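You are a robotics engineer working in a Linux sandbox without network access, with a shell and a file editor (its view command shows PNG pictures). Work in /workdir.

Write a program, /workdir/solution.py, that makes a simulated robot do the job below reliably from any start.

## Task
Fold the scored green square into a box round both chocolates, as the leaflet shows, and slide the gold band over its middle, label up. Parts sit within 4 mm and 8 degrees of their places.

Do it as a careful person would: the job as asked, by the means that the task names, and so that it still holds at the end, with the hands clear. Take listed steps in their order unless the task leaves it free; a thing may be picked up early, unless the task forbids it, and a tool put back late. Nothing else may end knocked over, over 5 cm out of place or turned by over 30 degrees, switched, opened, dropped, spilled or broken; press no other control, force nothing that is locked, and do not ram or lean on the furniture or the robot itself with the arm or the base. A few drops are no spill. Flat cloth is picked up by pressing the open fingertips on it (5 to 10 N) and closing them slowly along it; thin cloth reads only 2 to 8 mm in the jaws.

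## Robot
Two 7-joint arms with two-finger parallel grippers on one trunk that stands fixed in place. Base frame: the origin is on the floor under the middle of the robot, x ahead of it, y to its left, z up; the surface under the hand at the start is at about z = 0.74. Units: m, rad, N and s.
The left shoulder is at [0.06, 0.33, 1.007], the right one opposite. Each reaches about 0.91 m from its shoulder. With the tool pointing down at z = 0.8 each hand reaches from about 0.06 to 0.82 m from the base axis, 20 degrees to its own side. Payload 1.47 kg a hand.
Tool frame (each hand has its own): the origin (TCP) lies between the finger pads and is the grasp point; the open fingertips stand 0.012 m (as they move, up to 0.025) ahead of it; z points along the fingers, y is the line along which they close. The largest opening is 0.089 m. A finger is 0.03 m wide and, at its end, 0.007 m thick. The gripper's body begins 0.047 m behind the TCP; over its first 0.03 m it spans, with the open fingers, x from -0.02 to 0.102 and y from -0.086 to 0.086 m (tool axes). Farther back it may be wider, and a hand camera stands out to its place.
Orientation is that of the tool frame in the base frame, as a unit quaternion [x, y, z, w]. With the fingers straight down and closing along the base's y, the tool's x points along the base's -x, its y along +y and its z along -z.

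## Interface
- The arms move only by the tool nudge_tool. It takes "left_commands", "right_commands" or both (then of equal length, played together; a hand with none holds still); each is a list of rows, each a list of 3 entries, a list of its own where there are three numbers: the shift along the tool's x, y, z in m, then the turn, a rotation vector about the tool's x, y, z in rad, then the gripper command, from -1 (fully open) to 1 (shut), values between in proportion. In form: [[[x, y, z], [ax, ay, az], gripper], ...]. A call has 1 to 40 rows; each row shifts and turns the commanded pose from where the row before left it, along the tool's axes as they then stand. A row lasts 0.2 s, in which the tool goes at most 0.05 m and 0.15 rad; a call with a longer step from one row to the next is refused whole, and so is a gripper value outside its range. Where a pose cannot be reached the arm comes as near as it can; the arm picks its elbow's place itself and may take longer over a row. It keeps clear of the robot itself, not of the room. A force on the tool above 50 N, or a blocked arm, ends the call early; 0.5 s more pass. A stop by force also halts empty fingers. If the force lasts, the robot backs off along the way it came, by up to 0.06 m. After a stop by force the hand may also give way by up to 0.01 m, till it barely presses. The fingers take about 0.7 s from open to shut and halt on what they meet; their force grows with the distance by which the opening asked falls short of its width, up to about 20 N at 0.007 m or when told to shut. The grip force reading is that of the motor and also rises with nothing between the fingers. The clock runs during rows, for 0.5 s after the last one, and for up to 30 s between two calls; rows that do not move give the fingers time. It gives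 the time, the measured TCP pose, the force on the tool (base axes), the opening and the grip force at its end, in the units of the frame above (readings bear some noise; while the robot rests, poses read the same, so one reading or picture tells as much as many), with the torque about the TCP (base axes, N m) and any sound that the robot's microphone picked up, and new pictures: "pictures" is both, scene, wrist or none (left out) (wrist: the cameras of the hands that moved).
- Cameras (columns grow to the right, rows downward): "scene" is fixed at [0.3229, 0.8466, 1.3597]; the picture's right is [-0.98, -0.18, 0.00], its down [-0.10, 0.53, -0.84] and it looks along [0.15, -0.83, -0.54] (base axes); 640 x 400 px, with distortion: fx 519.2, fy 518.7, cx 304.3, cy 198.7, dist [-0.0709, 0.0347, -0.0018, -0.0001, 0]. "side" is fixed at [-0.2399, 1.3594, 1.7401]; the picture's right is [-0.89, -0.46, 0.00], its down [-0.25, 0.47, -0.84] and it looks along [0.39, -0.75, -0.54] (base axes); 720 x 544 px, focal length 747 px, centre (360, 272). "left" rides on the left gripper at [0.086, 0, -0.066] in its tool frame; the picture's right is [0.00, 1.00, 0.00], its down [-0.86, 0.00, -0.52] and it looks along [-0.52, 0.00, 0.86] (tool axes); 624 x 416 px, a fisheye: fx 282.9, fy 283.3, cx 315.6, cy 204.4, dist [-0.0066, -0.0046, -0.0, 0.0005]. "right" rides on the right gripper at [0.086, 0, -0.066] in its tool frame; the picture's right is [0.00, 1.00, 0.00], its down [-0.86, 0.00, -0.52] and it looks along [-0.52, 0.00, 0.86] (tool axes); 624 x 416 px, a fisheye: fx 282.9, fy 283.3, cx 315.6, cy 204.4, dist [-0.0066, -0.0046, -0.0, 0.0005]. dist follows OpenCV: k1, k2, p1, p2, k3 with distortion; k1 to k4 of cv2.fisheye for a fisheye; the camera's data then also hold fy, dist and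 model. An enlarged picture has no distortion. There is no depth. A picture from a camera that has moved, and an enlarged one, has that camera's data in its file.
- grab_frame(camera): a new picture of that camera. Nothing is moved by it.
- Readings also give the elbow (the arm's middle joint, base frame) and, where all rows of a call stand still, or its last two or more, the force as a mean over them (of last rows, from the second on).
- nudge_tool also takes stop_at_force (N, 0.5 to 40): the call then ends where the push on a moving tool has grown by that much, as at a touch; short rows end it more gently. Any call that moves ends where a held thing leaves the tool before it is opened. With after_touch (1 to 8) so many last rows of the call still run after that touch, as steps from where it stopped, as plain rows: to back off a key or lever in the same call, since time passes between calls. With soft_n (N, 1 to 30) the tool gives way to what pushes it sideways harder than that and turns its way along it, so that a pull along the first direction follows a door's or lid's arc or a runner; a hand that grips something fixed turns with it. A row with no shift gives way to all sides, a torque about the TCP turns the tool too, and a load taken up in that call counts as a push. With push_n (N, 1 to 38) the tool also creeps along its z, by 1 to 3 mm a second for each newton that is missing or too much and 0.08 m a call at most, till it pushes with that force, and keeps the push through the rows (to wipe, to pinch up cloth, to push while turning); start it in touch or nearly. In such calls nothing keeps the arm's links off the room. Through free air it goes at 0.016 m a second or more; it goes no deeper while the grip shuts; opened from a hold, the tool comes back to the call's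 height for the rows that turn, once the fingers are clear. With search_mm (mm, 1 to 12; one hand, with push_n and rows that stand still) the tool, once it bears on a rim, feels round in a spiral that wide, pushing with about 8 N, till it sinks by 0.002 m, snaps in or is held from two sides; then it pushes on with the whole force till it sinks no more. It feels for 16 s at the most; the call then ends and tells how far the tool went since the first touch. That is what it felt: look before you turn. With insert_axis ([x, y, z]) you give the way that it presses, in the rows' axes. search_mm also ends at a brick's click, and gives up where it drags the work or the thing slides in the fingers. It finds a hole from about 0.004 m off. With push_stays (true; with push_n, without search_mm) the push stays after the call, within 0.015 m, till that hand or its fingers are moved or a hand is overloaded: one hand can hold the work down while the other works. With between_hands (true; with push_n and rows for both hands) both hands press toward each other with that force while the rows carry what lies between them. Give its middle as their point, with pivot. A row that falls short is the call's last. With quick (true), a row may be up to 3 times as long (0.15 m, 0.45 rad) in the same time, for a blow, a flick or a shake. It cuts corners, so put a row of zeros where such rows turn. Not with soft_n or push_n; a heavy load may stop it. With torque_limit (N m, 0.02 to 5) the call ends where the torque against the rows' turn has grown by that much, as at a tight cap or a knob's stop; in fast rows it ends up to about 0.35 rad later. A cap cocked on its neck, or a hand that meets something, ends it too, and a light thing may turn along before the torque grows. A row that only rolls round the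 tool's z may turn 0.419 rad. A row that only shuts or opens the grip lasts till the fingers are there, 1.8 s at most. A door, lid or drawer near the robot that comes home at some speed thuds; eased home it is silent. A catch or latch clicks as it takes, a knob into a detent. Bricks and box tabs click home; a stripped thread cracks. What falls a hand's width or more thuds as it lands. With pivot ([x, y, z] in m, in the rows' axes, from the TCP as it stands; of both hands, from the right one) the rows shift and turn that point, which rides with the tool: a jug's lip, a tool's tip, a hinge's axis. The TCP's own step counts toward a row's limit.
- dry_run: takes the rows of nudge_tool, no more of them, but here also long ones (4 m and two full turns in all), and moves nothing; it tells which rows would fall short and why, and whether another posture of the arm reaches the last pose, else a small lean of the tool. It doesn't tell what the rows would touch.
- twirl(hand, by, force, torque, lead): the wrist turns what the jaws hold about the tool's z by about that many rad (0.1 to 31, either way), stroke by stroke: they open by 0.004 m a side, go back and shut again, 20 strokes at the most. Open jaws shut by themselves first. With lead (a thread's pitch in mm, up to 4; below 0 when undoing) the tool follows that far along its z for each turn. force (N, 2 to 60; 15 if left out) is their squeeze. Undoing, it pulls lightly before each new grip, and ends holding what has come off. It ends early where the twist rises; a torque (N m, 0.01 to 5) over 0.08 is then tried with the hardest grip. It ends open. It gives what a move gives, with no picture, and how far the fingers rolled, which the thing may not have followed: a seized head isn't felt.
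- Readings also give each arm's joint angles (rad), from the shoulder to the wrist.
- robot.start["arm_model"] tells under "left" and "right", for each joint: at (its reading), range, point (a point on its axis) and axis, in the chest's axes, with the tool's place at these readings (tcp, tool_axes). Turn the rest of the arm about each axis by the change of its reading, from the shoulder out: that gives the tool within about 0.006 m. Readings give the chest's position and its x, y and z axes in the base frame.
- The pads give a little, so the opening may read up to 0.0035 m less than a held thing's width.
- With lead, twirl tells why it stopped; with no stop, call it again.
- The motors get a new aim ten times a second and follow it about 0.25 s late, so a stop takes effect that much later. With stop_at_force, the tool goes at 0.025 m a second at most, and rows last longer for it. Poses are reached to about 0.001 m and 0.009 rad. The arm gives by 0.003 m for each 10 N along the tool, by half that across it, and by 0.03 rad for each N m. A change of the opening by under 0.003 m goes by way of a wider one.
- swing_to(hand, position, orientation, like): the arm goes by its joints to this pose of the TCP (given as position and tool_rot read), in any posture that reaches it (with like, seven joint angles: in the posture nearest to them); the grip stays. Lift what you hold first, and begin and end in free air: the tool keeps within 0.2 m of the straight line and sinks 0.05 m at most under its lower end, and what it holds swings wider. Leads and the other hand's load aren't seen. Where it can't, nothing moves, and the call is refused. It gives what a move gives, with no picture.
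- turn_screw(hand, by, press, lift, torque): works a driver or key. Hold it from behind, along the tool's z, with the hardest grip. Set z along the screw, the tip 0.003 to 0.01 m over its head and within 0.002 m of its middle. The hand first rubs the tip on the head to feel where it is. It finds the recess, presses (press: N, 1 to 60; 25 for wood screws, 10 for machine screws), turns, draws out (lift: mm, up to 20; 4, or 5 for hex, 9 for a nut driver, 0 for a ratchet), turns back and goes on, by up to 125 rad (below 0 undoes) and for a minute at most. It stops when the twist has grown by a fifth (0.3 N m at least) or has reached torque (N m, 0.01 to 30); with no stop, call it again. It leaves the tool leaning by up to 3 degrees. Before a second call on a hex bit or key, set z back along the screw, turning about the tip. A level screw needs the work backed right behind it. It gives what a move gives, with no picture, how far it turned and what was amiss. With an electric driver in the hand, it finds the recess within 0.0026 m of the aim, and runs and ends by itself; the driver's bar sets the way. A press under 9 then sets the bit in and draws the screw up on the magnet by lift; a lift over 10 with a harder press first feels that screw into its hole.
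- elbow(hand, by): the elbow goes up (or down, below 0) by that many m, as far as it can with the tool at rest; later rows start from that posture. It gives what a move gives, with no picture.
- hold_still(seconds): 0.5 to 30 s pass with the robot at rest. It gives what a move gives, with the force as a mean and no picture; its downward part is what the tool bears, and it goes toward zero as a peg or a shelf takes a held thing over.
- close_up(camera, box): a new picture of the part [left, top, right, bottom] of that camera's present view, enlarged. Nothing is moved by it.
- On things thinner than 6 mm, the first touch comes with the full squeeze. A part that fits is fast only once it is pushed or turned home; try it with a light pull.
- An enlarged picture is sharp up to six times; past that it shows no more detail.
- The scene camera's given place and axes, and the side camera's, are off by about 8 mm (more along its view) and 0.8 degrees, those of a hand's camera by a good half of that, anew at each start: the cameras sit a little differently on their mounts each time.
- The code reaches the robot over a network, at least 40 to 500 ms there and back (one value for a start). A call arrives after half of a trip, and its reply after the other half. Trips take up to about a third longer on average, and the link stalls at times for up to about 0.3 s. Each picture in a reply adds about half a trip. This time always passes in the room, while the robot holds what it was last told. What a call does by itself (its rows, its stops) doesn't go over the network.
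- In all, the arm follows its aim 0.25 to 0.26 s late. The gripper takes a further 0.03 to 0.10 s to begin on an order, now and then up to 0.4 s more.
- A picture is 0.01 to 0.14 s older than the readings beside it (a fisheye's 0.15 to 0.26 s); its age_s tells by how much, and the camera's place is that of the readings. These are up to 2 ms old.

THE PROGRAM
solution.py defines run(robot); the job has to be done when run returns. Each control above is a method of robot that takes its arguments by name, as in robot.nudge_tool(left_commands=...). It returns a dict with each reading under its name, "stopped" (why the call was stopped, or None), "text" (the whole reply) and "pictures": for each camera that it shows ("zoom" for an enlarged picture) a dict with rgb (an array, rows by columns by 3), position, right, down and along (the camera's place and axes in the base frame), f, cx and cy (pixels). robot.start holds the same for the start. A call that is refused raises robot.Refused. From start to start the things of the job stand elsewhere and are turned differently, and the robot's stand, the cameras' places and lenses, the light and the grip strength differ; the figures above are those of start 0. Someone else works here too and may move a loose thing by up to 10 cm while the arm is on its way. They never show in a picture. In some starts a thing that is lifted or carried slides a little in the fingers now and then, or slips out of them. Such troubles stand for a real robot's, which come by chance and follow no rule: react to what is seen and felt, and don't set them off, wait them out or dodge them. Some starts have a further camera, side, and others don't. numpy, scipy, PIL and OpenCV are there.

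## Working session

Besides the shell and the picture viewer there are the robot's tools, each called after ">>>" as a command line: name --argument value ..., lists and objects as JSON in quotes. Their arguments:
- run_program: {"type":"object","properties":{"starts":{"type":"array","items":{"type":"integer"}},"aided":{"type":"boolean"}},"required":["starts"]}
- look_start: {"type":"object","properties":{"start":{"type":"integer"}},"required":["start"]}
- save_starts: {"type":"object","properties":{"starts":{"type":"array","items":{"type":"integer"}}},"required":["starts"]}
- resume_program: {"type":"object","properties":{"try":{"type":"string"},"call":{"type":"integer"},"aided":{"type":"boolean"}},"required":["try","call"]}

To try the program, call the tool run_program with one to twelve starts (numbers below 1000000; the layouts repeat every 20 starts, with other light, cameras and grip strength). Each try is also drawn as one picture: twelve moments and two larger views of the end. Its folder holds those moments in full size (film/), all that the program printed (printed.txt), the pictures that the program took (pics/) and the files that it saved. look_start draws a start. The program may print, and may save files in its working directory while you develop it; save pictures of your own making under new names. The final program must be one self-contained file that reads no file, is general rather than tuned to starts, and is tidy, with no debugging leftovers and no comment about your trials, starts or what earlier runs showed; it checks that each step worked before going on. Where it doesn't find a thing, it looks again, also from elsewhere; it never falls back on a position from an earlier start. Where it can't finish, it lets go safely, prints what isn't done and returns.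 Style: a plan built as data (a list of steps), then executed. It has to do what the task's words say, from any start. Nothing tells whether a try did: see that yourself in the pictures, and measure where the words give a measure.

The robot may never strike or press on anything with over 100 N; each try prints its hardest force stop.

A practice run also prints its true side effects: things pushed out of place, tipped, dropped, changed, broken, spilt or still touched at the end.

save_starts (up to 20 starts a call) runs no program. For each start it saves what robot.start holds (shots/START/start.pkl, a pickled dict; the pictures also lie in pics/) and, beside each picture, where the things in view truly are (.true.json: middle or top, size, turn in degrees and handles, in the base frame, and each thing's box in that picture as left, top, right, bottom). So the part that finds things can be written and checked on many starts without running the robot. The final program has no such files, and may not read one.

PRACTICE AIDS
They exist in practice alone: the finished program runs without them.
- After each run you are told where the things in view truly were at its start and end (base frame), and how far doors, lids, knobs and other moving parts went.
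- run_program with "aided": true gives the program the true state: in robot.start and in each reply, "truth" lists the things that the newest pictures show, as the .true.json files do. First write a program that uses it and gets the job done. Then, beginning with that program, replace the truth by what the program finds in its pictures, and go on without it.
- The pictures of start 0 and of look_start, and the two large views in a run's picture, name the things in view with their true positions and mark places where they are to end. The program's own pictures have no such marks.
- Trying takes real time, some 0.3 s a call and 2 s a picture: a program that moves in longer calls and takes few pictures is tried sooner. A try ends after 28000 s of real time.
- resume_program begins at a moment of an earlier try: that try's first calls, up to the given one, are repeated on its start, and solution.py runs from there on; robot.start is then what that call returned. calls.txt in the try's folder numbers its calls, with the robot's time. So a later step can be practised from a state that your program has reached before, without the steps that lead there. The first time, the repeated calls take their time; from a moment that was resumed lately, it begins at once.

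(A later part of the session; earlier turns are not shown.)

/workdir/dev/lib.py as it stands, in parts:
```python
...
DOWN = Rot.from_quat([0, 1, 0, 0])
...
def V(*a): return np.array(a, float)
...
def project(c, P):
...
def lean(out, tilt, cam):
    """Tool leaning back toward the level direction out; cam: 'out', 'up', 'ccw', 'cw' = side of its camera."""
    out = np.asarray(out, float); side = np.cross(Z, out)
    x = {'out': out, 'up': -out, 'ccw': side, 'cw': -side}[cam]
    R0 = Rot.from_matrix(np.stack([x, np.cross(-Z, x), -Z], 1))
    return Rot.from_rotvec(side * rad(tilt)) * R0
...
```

View /workdir/dev/leaf.png

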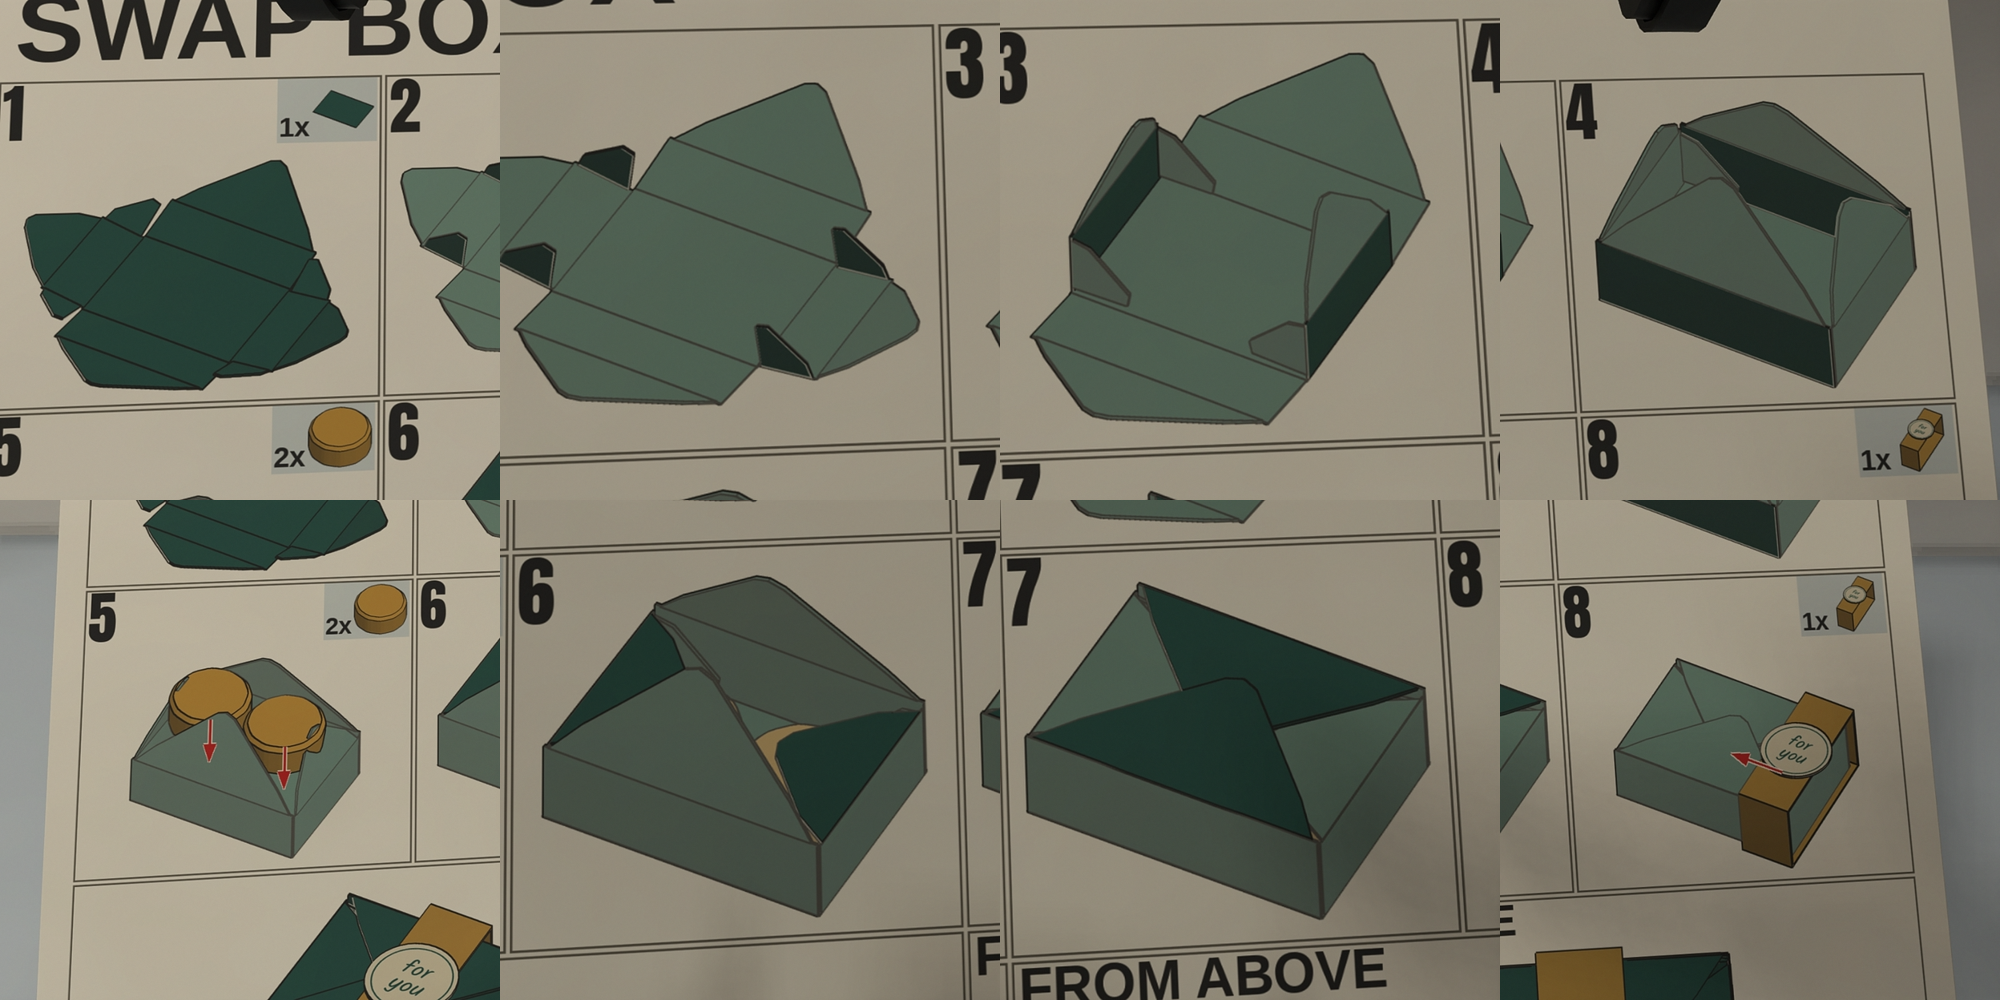

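View /workdir/start0/pics/000_scene.png

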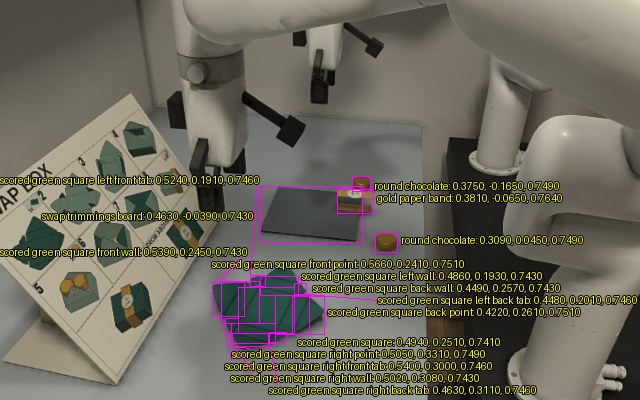

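```bash
cd /workdir; cat dev/e3.py; echo ------; cat dev/e4.py; echo -----; cat dev/mk.sh; cat shots/0/pics/000_left.true.json | head -c 5000
```

```text
def run(robot):
    g = Rig(robot)
    C, Q = card_frame(g)
    out = Q.apply([1, 0, 0])
    Rh = lean(-out, 45, 'up')
    hp = C - out * 0.025 - Rh.apply([-0.015, 0, 0.0246])
    def F(u, h, t=30):
        Rf = lean(out, t, 'ccw')
        sgn = -np.sign(Rf.apply([0, 1, 0]) @ out)
        rib = Rf.apply([0, sgn * 0.013, 0.0166])
        return (C + out * (0.045 + u) + Z * h - rib, Rf, 1)
    g.go(left=[(g.cmd['left'][0] + [0, .15, 0], None), F(0.08, 0.12)], right=[(V(.42, -.05, .95), DOWN, 1), (hp + Z * .08, Rh, 1), (hp + Z * .01, Rh)])
    print(g.err('right'), g.r['right_joint angles'], g.r['right_elbow'], g.extra())
    g.go(right=[(hp - Z * 0.005, Rh)], step=0.002, stop_at_force=3)
    g.go(right=[(g.cmd['right'][0] - Z * 0.001, Rh)])
    print(g.err('right'))
    def show(tag, pic=False):
        g.grab('right')
        T = g.truth
        print(tag, 't=%.1f' % g.r['t'], [T[k]['now'] if k in g.fresh else None for k in ('right wall', 'right point', 'right back tab')], T['scored green square']['centre'], T['scored green square']['tilt'], g.r['left_contact_force'])
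    g.go(left=[F(0.065, 0.0105, 8), F(0.0535, 0.0105, 8)], step=0.01); show('touch')
    for a, t in ((25, 10), (35, 15), (45, 20), (55, 25)):
        g.go(left=[F(0.054 * np.cos(rad(a)) - .002, 0.056 * np.sin(rad(a)) - 0.007, t)], step=0.003); show('a=%d' % a)
    for u, h in ((0.02, 0.03), (0.011, 0.021)):
        g.go(left=[F(u, h)], step=0.003); show('u=%.3f' % u)
    g.go(left=[F(0.04, 0.018)], step=0.01); show('   released')
    for u in (0.0, -0.004, -0.008, -0.012, -0.016):
        g.go(left=[F(u, 0.021)], step=0.004); show('u=%.3f' % u, True)
        g.go(left=[F(0.03, 0.021)], step=0.01); show('   released')
    g.r = robot.hold_still(seconds=20); show('   later')
------

def run(robot):
    g = Rig(robot)
    C, Q = card_frame(g)
    out = Q.apply([0, -1, 0]); side = np.cross(Z, out)
    Rh = lean(-out, 45, 'up')
    hp = C - out * 0.028 + side * 0.036 - Rh.apply([-0.015, 0, 0.0246])
    def F(u, h, t=30, pt=(0.013, 0.0166)):
        Rf = lean(out, t, 'ccw')
        sgn = -np.sign(Rf.apply([0, 1, 0]) @ out)
        rib = Rf.apply([0, sgn * pt[0], pt[1]])
        return (C + out * (0.032 + u) + Z * h - rib, Rf, 1)
    def W(a, r=0.022):
        a = rad(a); n = V(-np.sin(a), np.cos(a))
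        return F(r * np.cos(a) - n[0] * .0005, r * np.sin(a) - n[1] * .0005, 30, (0.013, 0.0166) if a < rad(108) else (0.004, 0.0246))
    g.go(left=[(g.cmd['left'][0] + [0, .15, 0], None), F(0.08, 0.12)], right=[(V(.42, -.05, .95), DOWN, 1), (hp + Z * .08, Rh, 1), (hp + Z * .01, Rh)])
    g.go(right=[(hp - Z * 0.005, Rh)], step=0.002, stop_at_force=3)
    g.go(right=[(g.cmd['right'][0] - Z * 0.002, Rh)])
    def show(tag, pic=False):
        F0 = g.r['left_contact_force']
        g.grab('right')
        T = g.truth
        print(tag, 't=%.1f' % g.r['t'], [T[k]['now'] if k in g.fresh else None for k in ('front wall', 'front point')], T['scored green square']['centre'], F0)
    def hold(s, tag):
        g.r = robot.hold_still(seconds=s); show(tag)
    g.go(left=[F(0.078, 0.0105, 8), F(0.064, 0.0105, 8)], step=0.01); hold(10, 'touch')
    g.go(left=[F(0.065 * np.cos(rad(a)) - .002, 0.066 * np.sin(rad(a)) - 0.010, t) for a, t in ((25, 10), (35, 15), (45, 20), (55, 25), (70, 30))], step=0.004); show('70')
    g.go(left=[F(0.011, 0.04), F(0.005, 0.022), W(90)], step=0.004); show('90')
    back = lambda: (g.go(left=[F(0.03, 0.021)], step=0.01), show('   released'))
    back()
    for s in (3, 10, 30):
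        g.go(left=[W(90)], step=0.005); hold(s, '90 for %d' % s); back()
    for a in (120, 150, 170):
        arc = [W(b) for b in range(100, a + 1, 10)]
        g.go(left=[W(90)] + arc, step=0.005); hold(8, '%d' % a)
        g.go(left=arc[::-1], step=0.005); back()
    arc = [W(b) for b in range(100, 171, 10)]
    g.go(left=[W(90)] + arc, step=0.005)
    g.go(left=[W(185, .012)], step=0.002, stop_at_force=10); hold(8, 'pressed')
    g.go(left=arc[::-1], step=0.005); back()
    hold(30, '   later')
-----
#!/bin/bash
cd /workdir; cat "$@" > solution.py; python3 -m py_compile solution.py && echo built
{"time_s": 0.0, "things": [{"name": "scored green square", "centre": [0.494, 0.251, 0.741], "size": [0.09, 0.064, 0.001], "yaw": 82.0, "tilt": 0, "foot_top_z": [0.74, 0.741], "box": [235, 55, 321, 122]}, {"name": "gold paper band", "centre": [0.381, -0.065, 0.764], "size": [0.034, 0.072, 0.036], "yaw": 91.0, "tilt": 0, "foot_top_z": [0.746, 0.782], "box": [21, 0, 95, 91]}, {"name": "round chocolate", "centre": [0.375, -0.165, 0.749], "size": [0.04, 0.04, 0.018], "yaw": 154.0, "tilt": 0, "foot_top_z": [0.74, 0.758], "box": [16, 37, 47, 82]}, {"name": "round chocolate", "centre": [0.309, 0.045, 0.749], "size": [0.04, 0.04, 0.018], "yaw": 43.0, "tilt": 0, "foot_top_z": [0.74, 0.758], "box": [87, -52, 143, 3]}, {"name": "scored green square right point", "centre": [0.505, 0.331, 0.749], "handles": [[0.506, 0.34, 0.754]], "moves": "turns", "axis": [0.99, -0.14, 0.0], "pivot": [0.503, 0.321, 0.745], "now": 16.0, "shut_open": [90.0, 0.0], "box": [333, 73, 365, 123]}, {"name": "scored green square right front tab", "centre": [0.54, 0.3, 0.746], "handles": [[0.543, 0.293, 0.746]], "moves": "turns", "axis": [-0.14, -0.98, -0.16], "pivot": [0.532, 0.304, 0.743], "now": 22.0, "shut_open":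 [90.0, 0.0], "box": [310, 119, 332, 138]}, {"name": "swap trimmings board", "centre": [0.463, -0.039, 0.743], "size": [0.17, 0.19, 0.006], "yaw": -90.0, "tilt": 0, "foot_top_z": [0.74, 0.746], "box": [28, -1, 166, 165]}, {"name": "scored green square front point", "centre": [0.566, 0.241, 0.751], "handles": [[0.582, 0.239, 0.759]], "moves": "turns", "axis": [-0.14, -0.99, 0.0], "pivot": [0.552, 0.243, 0.745], "now": 16.0, "shut_open": [86.0, 0.0], "box": [235, 133, 307, 174]}, {"name": "scored green square right wall", "centre": [0.502, 0.308, 0.743], "moves": "turns", "axis": [0.99, -0.14, 0.0], "pivot": [0.5, 0.295, 0.741], "now": 8.9, "shut_open": [90.0, 0.0], "box": [312, 67, 345, 124]}, {"name": "scored green square front wall", "centre": [0.539, 0.245, 0.743], "moves": "turns", "axis": [-0.14, -0.99, 0.0], "pivot": [0.525, 0.246, 0.741], "now": 9.0, "shut_open": [90.0, 0.0], "box": [234, 110, 312, 145]}, {"name": "scored green square right back tab", "centre": [0.463, 0.311, 0.746], "handles": [[0.458, 0.306, 0.746]], "moves": "turns", "axis": [0.14, 0.98, 0.16], "pivot": [0.472, 0.312, 0.743], "now": 22.0, "shut_open": [90.0, 0.0], "box": [320, 50, 341, 71]}, {"name": "scored green square back wall", "centre": [0.449, 0.257, 0.743], "moves": "turns", "axis": [0.14, 0.99, 0.0], "pivot": [0.462, 0.255, 0.741], "now": 9.0, "shut_open": [90.0, 0.0], "box": [238, 31, 324, 70]}, {"name": "scored green square back point", "centre": [0.422, 0.261, 0.751], "handles": [[0.405, 0.263, 0.759]], "moves": "turns", "axis": [0.14, 0.99, 0.0], "pivot": [0.435, 0.259, 0.745], "now": 16.0, "shut_open": [90.0, 0.0], "box": [241, 1, 321, 46]}, {"name": "scored green square left front tab", "centre": [0.524, 0.191, 0.746], "handles": [[0.53, 0.196, 0.746]], "moves": "turns", "axis": [-0.14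, -0.98, 0.16], "pivot": [0.516, 0.189, 0.743], "now": 22.0, "shut_open": [90.0, 0.0], "box": [215, 108, 236, 129]}, {"name": "scored green square left wall", "centre": [0.486, 0.193, 0.743], "moves": "turns", "axis": [-0.99, 0.14, 0.0], "pivot": [0.488, 0.206, 0.741], "now": 8.9, "shut_open": [90.0, 0.0], "box": [212, 57, 241, 112]}, {"name": "scored green square left back tab", "centre": [0.448, 0.201, 0.746], "handles": [[0.445, 0.209, 0.746]], "moves": "turns", "axis": [0.14, 0.98, -0.16], "pivot": [0.456, 0.198, 0.743], "now": 22.0, "shut_open": [90.0, 0.0], "box": [218, 42, 241, 62]}]}
```

```bash
cd /workdir; cat > dev/layouts.py <<'E'
import json,glob,numpy as np,cv2
def things(s):
    out={}
    for f in sorted(glob.glob(f'shots/{s}/pics/*.true.json')):
        for t in json.load(open(f))['things']:
            k=t['name']
            if 'choc' in k: k+=str(t['centre'])
            out[k]=t
    return out
if __name__=='__main__':
    tiles=[]
    for s in range(20):
        T=things(s); im=np.full((300,480,3),255,np.uint8); S=500
        def px(x,y): return (int((0.52-y)*S),int((0.8-x)*S))
        for v in np.arange(-.4,.51,.1): cv2.line(im,px(.2,v),px(.8,v),(225,225,225) if abs(v)>.01 else (150,150,150))
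        for v in np.arange(.2,.81,.1): cv2.line(im,px(v,-.44),px(v,.52),(225,225,225) if abs(v-.4)>.01 else (150,150,150))
        def poly(t,P,col):
            a=np.radians(t['yaw']);R=np.array([[np.cos(a),-np.sin(a)],[np.sin(a),np.cos(a)]])
            cv2.polylines(im,[np.array([px(*(R@p+t['centre'][:2])) for p in np.array(P)])],True,col,2)
        for k,t in T.items():
            if 'size' not in t: continue
            a,b=t['size'][0]/2,t['size'][1]/2
            if 'choc' in k: cv2.circle(im,px(*t['centre'][:2]),10,(0,100,200),2)
            else: poly(t,[(a,b),(-a,b),(-a,-b),(a,-b)],(0,160,0) if 'green' in k else (0,200,230) if 'band' in k else (90,90,90))
            if 'green' in k: poly(t,[(.1,0),(0,.1),(-.1,0),(0,-.1)],(0,160,0))
        cv2.putText(im,str(s),(5,20),0,.7,(0,0,0),2); cv2.rectangle(im,(0,0),(479,299),(0,0,0)); tiles.append(im)
    cv2.imwrite('dev/m.png',np.vstack([np.hstack(tiles[i:i+4]) for i in range(0,20,4)]))
E
python3 dev/layouts.py
```

```text
(no output)
```

View /workdir/dev/m.png

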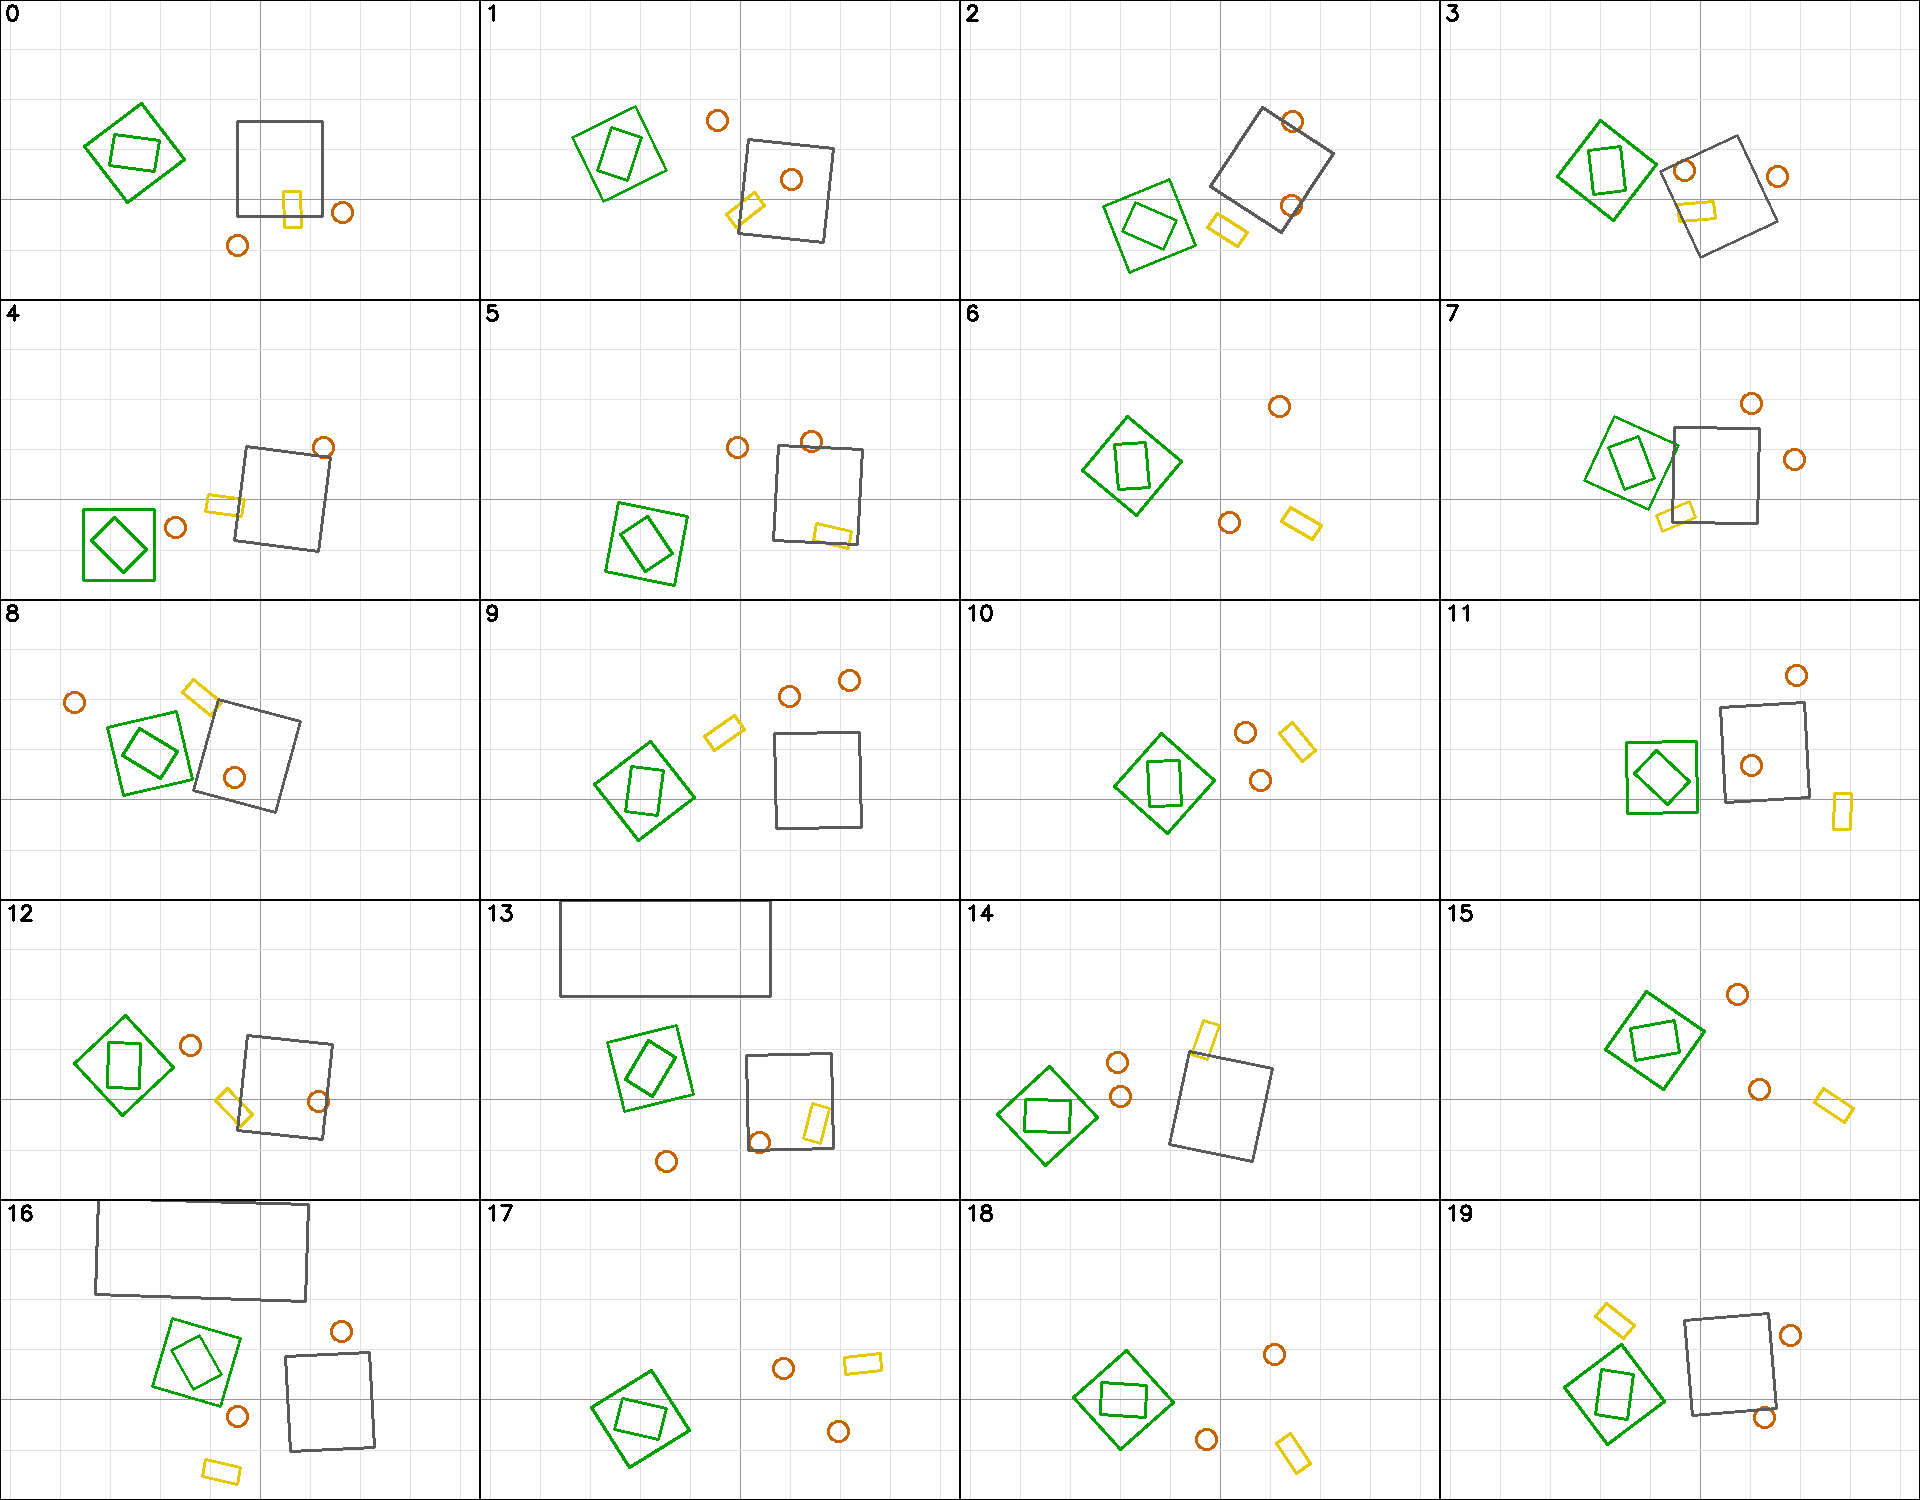

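```bash
cd /workdir; cat > dev/rect.py <<'E'
import sys,pickle,numpy as np,cv2
sys.path.insert(0,'dev')
from lib import project
tiles=[]
for s in range(20):
    st=pickle.load(open(f'shots/{s}/start.pkl','rb'))
    S=330
    xs=1.0-np.arange(330)/S; ys=0.8-np.arange(480)/S
    X,Y=np.meshgrid(xs,ys,indexing='ij'); P=np.stack([X,Y,X*0+.74],-1)
    im=np.zeros((330,480,3),np.uint8)
    for cam in ('scene','side','left'):
        if cam not in st['pictures']: continue
        c=st['pictures'][cam]; u=project(c,P).astype(np.float32)
        w=cv2.remap(c['rgb'][...,::-1].copy(),u[...,0],u[...,1],cv2.INTER_LINEAR)
        m=(w.sum(2)>0)&(((P-c['position'])@np.array(c['along']))>0)
        if cam=='left': m&=(im.sum(2)==0)
        im[m]=w[m]
    for v in np.arange(-.6,.81,.2): cv2.line(im,(int((.8-v)*S),0),(int((.8-v)*S),329),(0,0,255) if abs(v)<.01 else (255,255,0))
    for v in np.arange(0,1.01,.2): cv2.line(im,(0,int((1-v)*S)),(479,int((1-v)*S)),(0,0,255) if abs(v-.4)<.01 else (255,255,0))
    cv2.putText(im,str(s),(5,20),0,.7,(0,0,255),2); tiles.append(im)
cv2.imwrite('dev/m.png',np.vstack([np.hstack(tiles[i:i+4]) for i in range(0,20,4)]))
E
python3 dev/rect.py
```

```text
(no output)
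```

View /workdir/dev/m.png

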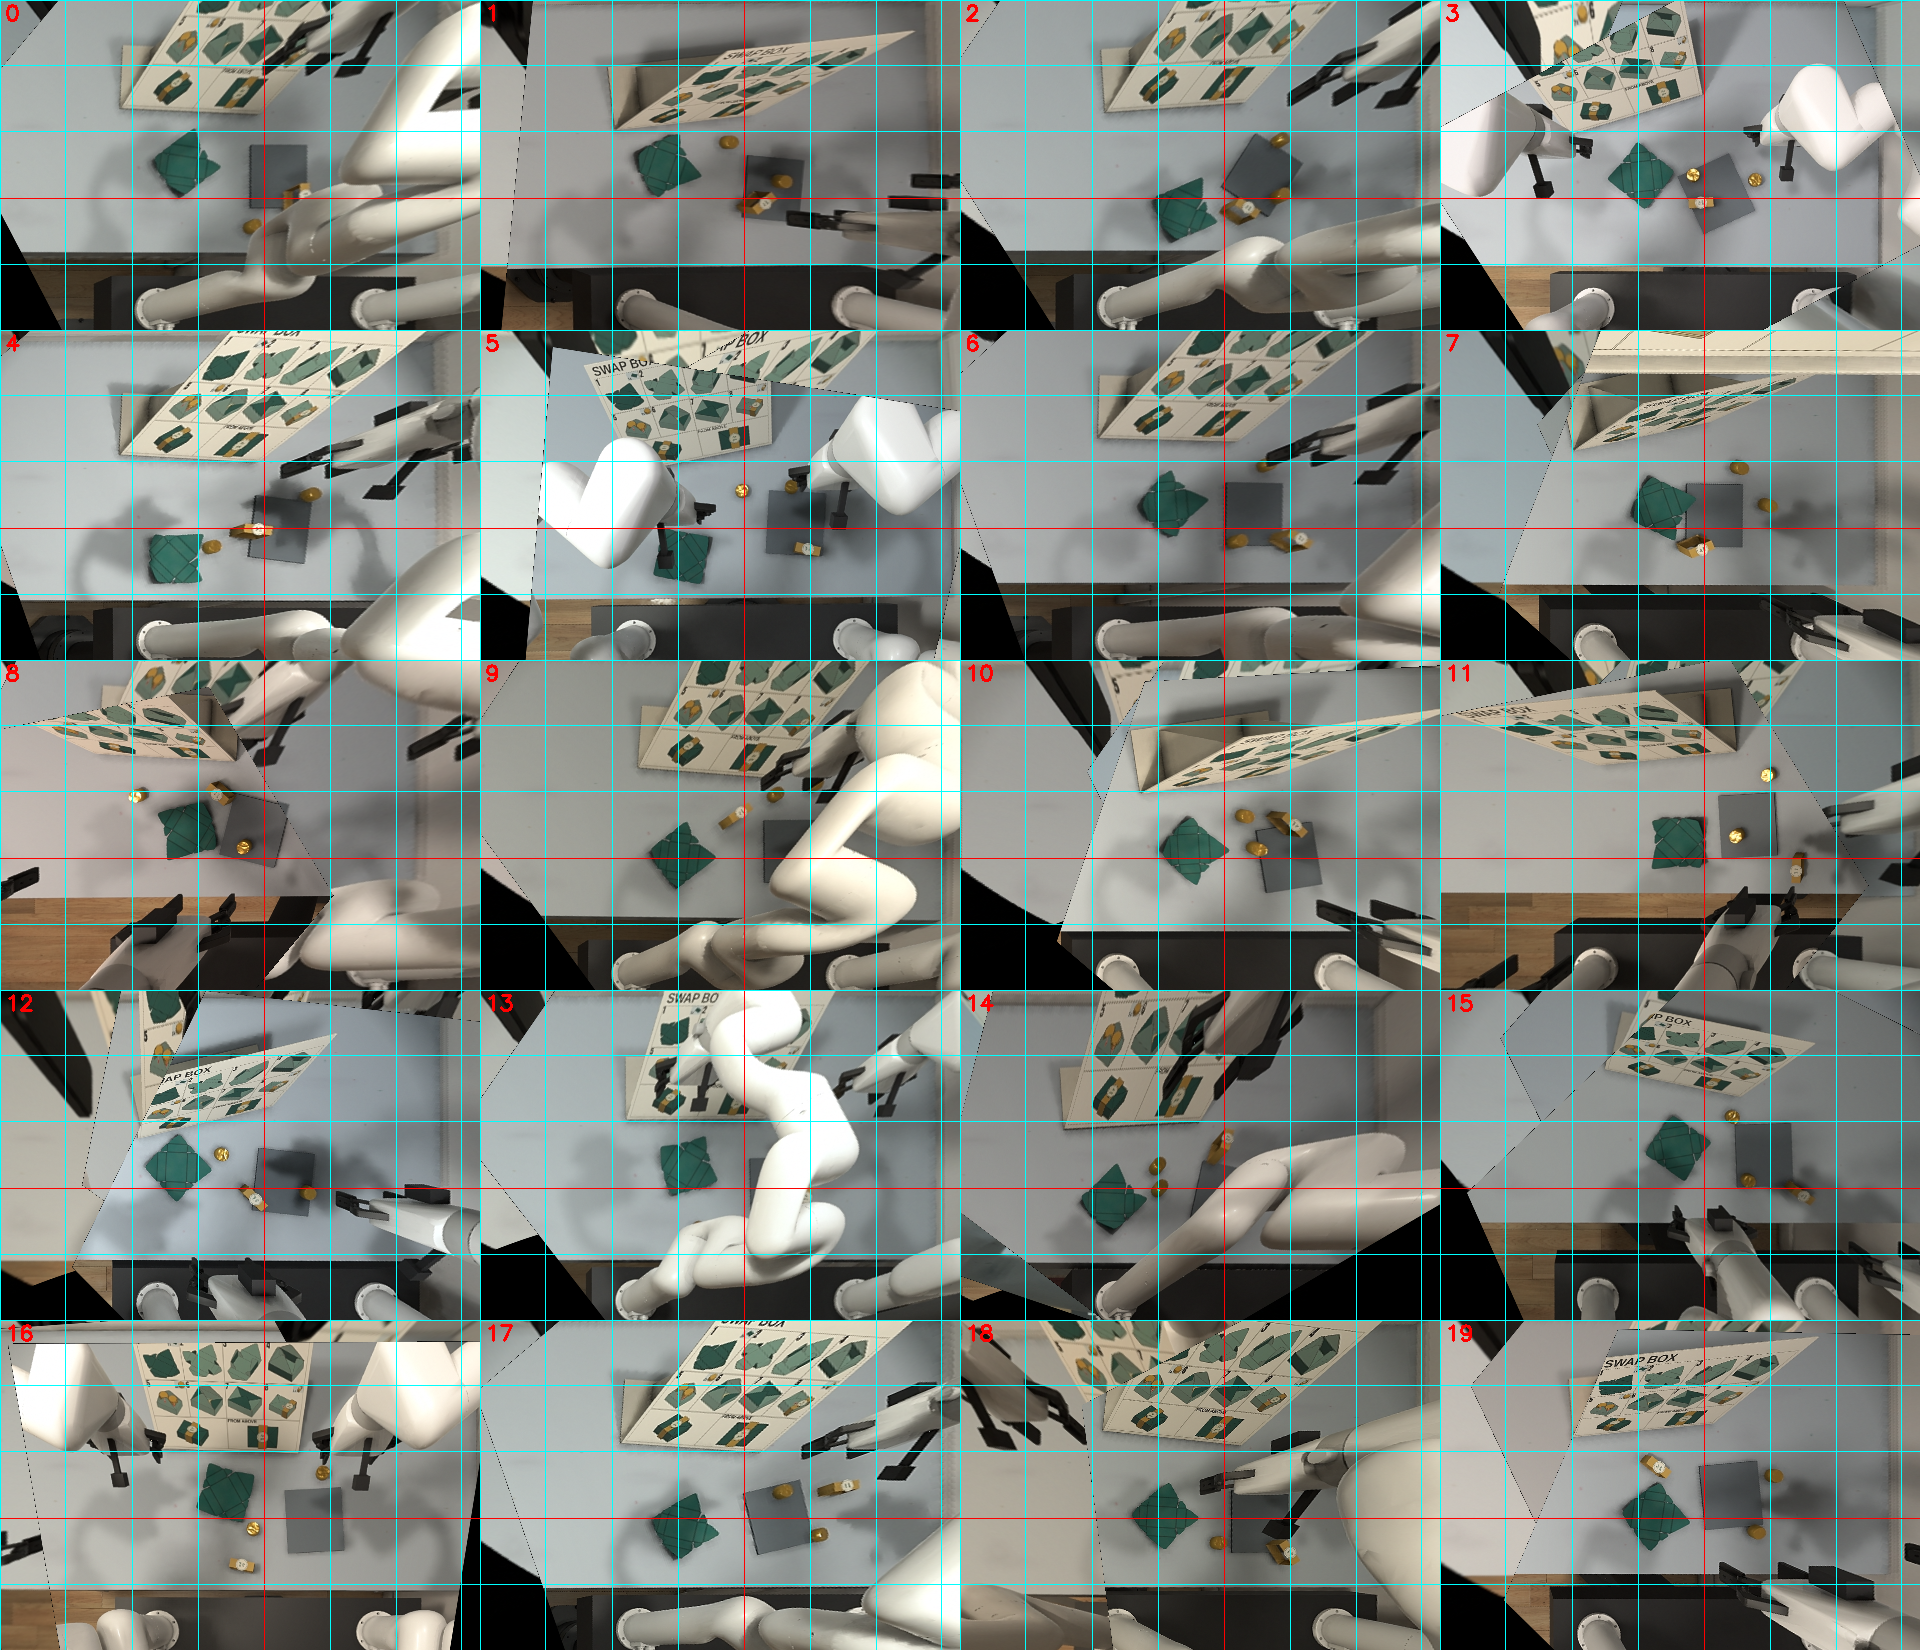

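```bash
cd /workdir; cat > dev/kin.py <<'E'
import sys,pickle,numpy as np
sys.path.insert(0,'dev')
from lib import *
from scipy.optimize import least_squares
st=pickle.load(open('shots/0/start.pkl','rb'))
AM=st['arm_model']; CH=np.array(st['chest position'])
def fk(h,q):
    m=AM[h]; J=m['joints']
    R=Rot.identity(); t=np.zeros(3); pts=[]
    for j,a in zip(J,q):
        pts.append(R.apply(j['point'])+t+CH)
        r=Rot.from_rotvec(np.array(j['axis'])/np.linalg.norm(j['axis'])*(a-j['at'])); c=np.array(j['point'])
        t=R.apply(c-r.apply(c))+t; R=R*r
    return R.apply(m['tcp'])+t+CH, R*Rot.from_matrix(np.array(m['tool_axes']).T), np.array(pts)
def ik(h,p,R,q0,w=0.01):
    J=AM[h]['joints']; lo=np.array([j['range'][0] for j in J]); hi=np.array([j['range'][1] for j in J])
    def f(q,w):
        a,b,_=fk(h,q); return np.r_[(a-p)*5,(b*R.inv()).as_rotvec(),w*(q-q0)*[1,1,2,1,1,1,.1]]
    q=least_squares(f,np.clip(q0,lo+.01,hi-.01),bounds=(lo,hi),args=(w,)).x
    return q,np.abs(f(q,0)).max()
if __name__=='__main__':
    print(AM['left']); 
    for s in range(20):
        t=pickle.load(open(f'shots/{s}/start.pkl','rb')); print(s,t['left_joint angles'],t['right_joint angles'],t['left_position'],t['right_position'])
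E
python3 dev/kin.py
```

```text
{'at': [-1.4275, 0.42691, 1.70152, 1.93557, -0.44122, 1.29277, -2.72551], 'range': [[-3.05433, 3.05433], [-2.02458, 2.05949], [-3.05433, 3.05433], [-0.05236, 3.15905], [-3.05433, 3.05433], [-1.65806, 3.10669], [-3.05433, 3.05433]], 'point': [[0.06, 0.33, 0.0], [0.06, 0.33, 0.0], [0.0773, 0.4501, 0.2667], [0.1279, 0.4365, 0.2695], [0.4602, 0.326, 0.243], [0.4602, 0.326, 0.243], [0.5298, 0.2954, 0.146]], 'axis': [[0.0, 0.0, -1.0], [-0.9898, 0.1427, 0.0], [-0.0591, -0.4098, -0.9103], [0.2578, 0.8747, -0.4105], [-0.8799, 0.3881, 0.2743], [0.4036, 0.9149, 0.0002], [-0.0002, -0.0001, 1.0]], 'slides': [False, False, False, False, False, False, False], 'tcp': [0.5298, 0.2954, -0.0038], 'tool_axes': [[-1.0, -0.0007, -0.0002], [-0.0007, 1.0, 0.0001], [0.0002, 0.0001, -1.0]]}
0 [-1.428, 0.428, 1.702, 1.936, -0.442, 1.293, -2.726] [0.478, -0.04, 0.072, 1.997, 0.003, 1.185, -2.594] [0.5298, 0.2956, 1.0031] [0.4547, -0.0873, 0.9982]
1 [1.368, -0.918, -0.803, 2.164, -0.614, 1.689, -2.419] [0.501, 0.01, 0.093, 1.894, -0.002, 1.237, -2.55] [0.3903, 0.3074, 1.0706] [0.4586, -0.0618, 1.0137]
2 [0.672, -0.307, -0.265, 2.211, -0.084, 1.229, -2.695] [1.435, -0.443, -0.885, 2.169, -0.353, 1.281, -2.436] [0.4227, 0.1881, 1.0125] [0.4285, -0.1748, 1.0113]
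3 [1.288, -0.478, -0.991, 2.087, -0.407, 1.351, -2.695] [-1.103, 0.489, 1.642, 1.972, -0.517, 1.251, -2.416] [0.4687, 0.2916, 1.028] [0.5089, -0.1741, 0.9774]
4 [1.037, -0.63, -0.791, 2.224, -0.44, 1.41, -2.712] [0.511, 0.175, 0.211, 1.688, -0.038, 1.283, -2.41] [0.4201, 0.3258, 1.0331] [0.4626, 0.0118, 1.0168]
5 [1.07, -0.447, -0.403, 2.107, -0.171, 1.452, -2.417] [1.484, -0.414, -0.873, 2.002, -0.318, 1.422, -2.438] [0.3654, 0.1407, 1.0806] [0.4333, -0.1632, 1.0645]
6 [1.321, -0.532, -0.92, 2.19, -0.429, 1.318, -2.552] [1.391, -0.562, -0.848, 2.21, -0.422, 1.347, -2.417] [0.4421, 0.2484, 1.0118] [0.4158, -0.2032, 1.0196]
7 [0.67, -0.335, -0.26, 2.091, -0.086, 1.375, -2.702] [1.049, -0.354, -0.576, 2.154, -0.197, 1.295, -2.585] [0.4199, 0.1953, 1.063] [0.4245, -0.184, 1.0298]
8 [-0.904, -0.141, 0.693, 2.091, 0.098, 1.161, 2.887] [0.511, 0.133, 0.178, 1.71, -0.024, 1.3, -2.447] [0.4949, 0.4072, 0.9905] [0.4626, -0.0062, 1.0272]
9 [0.691, -0.241, -0.243, 2.107, -0.061, 1.271, -2.667] [1.232, -0.22, -0.714, 2.138, -0.155, 1.175, -2.552] [0.4332, 0.1627, 1.0293] [0.4412, -0.1403, 0.9932]
10 [0.775, -0.19, -0.284, 2.0, -0.054, 1.323, -2.632] [1.417, -0.524, -0.812, 2.04, -0.374, 1.485, -2.431] [0.4408, 0.1405, 1.0486] [0.4197, -0.1952, 1.0749]
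11 [0.649, -0.195, 0.031, 1.937, 0.007, 1.398, -2.463] [1.274, -0.559, -0.997, 2.218, -0.483, 1.285, -2.641] [0.3863, 0.0632, 1.0758] [0.4529, -0.2961, 0.9932]
12 [1.211, -0.86, -0.661, 2.208, -0.487, 1.663, -2.449] [0.487, 0.077, 0.159, 1.812, -0.012, 1.253, -2.494] [0.3608, 0.2901, 1.0829] [0.4618, -0.0316, 1.0152]
13 [-1.073, -0.401, 0.826, 1.988, 0.297, 1.438, 2.812] [0.101, 0.065, 0.38, 1.878, -0.026, 1.204, -2.653] [0.4651, 0.3557, 1.0723] [0.5, -0.1065, 0.9988]
14 [-0.857, -0.904, 0.361, 2.513, 0.283, 1.501, 2.494] [0.431, 0.271, 0.274, 1.497, -0.073, 1.382, -2.431] [0.2936, 0.4045, 1.0309] [0.4973, 0.0096, 1.0413]
15 [0.457, -0.099, 0.051, 2.059, 0.005, 1.182, -2.635] [1.377, -0.593, -0.791, 2.108, -0.412, 1.484, -2.424] [0.4488, 0.113, 0.9991] [0.4108, -0.2134, 1.0645]
16 [1.306, -0.56, -1.025, 2.173, -0.489, 1.316, -2.651] [1.503, -0.394, -0.901, 2.033, -0.312, 1.37, -2.435] [0.4604, 0.3025, 1.0025] [0.4358, -0.1566, 1.0479]
17 [0.684, -0.298, -0.26, 2.119, -0.079, 1.312, -2.686] [1.044, -0.576, -0.578, 2.133, -0.302, 1.508, -2.58] [0.4256, 0.1823, 1.0424] [0.3931, -0.2444, 1.0828]
18 [0.576, -0.311, -0.295, 2.274, -0.098, 1.168, -2.81] [1.454, -0.335, -0.895, 2.121, -0.274, 1.248, -2.466] [0.4339, 0.2357, 0.991] [0.4374, -0.1507, 1.0096]
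19 [0.618, -0.34, -0.22, 2.049, -0.073, 1.426, -2.721] [1.456, -0.304, -0.862, 1.967, -0.234, 1.381, -2.48] [0.4177, 0.1994, 1.0805] [0.4407, -0.1411, 1.0594]
```

```bash
cd /workdir; python3 - <<'E'
import re
s=open('dev/kin.py').read()
s=s.replace("m=AM[h]; J=m['joints']","m=AM[h]; J=[dict(at=a,point=p,axis=x) for a,p,x in zip(m['at'],m['point'],m['axis'])]")
s=s.replace("J=AM[h]['joints']; lo=np.array([j['range'][0] for j in J]); hi=np.array([j['range'][1] for j in J])","lo,hi=np.array(AM[h]['range']).T")
s=s[:s.index("if __name__")]
open('dev/kin.py','w').write(s)
E
cat > dev/post.py <<'E'
from kin import *
t=pickle.load(open('shots/5/start.pkl','rb'))
print(fk('left',t['left_joint angles'])[0],t['left_position'],fk('left',t['left_joint angles'])[1].as_quat())
X,Y=V(1,0,0),V(0,1,0)
def show(h,name,p,R):
    best=[]
    az=np.arctan2(p[1]-(.33 if h=='left' else -.33),p[0]-.06)
    for j5 in (-1.5,0,1.5):
      for j7 in (-2,0,2):
        q,e=ik(h,p,R,np.array([-az*SG,0,0,1.8,j5,1.2,j7]))
        if e<2e-3 and not any(np.abs(q-b).max()<.5 for b in best): best.append(q)
    for q in best: print(f'{h:5s} {name:22s}',q.round(2),'elbow',fk(h,q)[2][3].round(2),'wrist',fk(h,q)[2][4].round(2))
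    if not best: print(h,name,'NONE')
SG=1
for wy in (0.2,0.3):
  W=V(.41,wy,.76); print(W)
  show('left','down',W,DOWN); show('right','down',W,DOWN)
  show('left','up50 +y',W+Y*.03,lean(Y,50,'up')); show('right','up50 -y',W-Y*.03,lean(-Y,50,'up'))
  for t in (8,30):
    show('left',f'short ccw {t}',W+Y*.07,lean(Y,t,'ccw')); show('right',f'short cw {t}',W-Y*.07,lean(-Y,t,'cw'))
    show('left',f'far long {t}',W+X*.06,lean(X,t,'ccw')); show('left',f'near long {t}',W-X*.06,lean(-X,t,'cw'))
    show('right',f'far long {t}',W+X*.06,lean(X,t,'cw')); show('right',f'near long {t}',W-X*.06,lean(-X,t,'ccw'))
E
cd /workdir; PYTHONPATH=dev python3 dev/post.py
```

```text
Traceback (most recent call last):
  File "/workdir/dev/post.py", line 1, in <module>
    from kin import *
  File "/workdir/dev/kin.py", line 3, in <module>
    from lib import *
  File "/workdir/dev/lib.py", line 1, in <module>
    import numpy as np, cv2, pickle
ModuleNotFoundError: No module named 'cv2'
```

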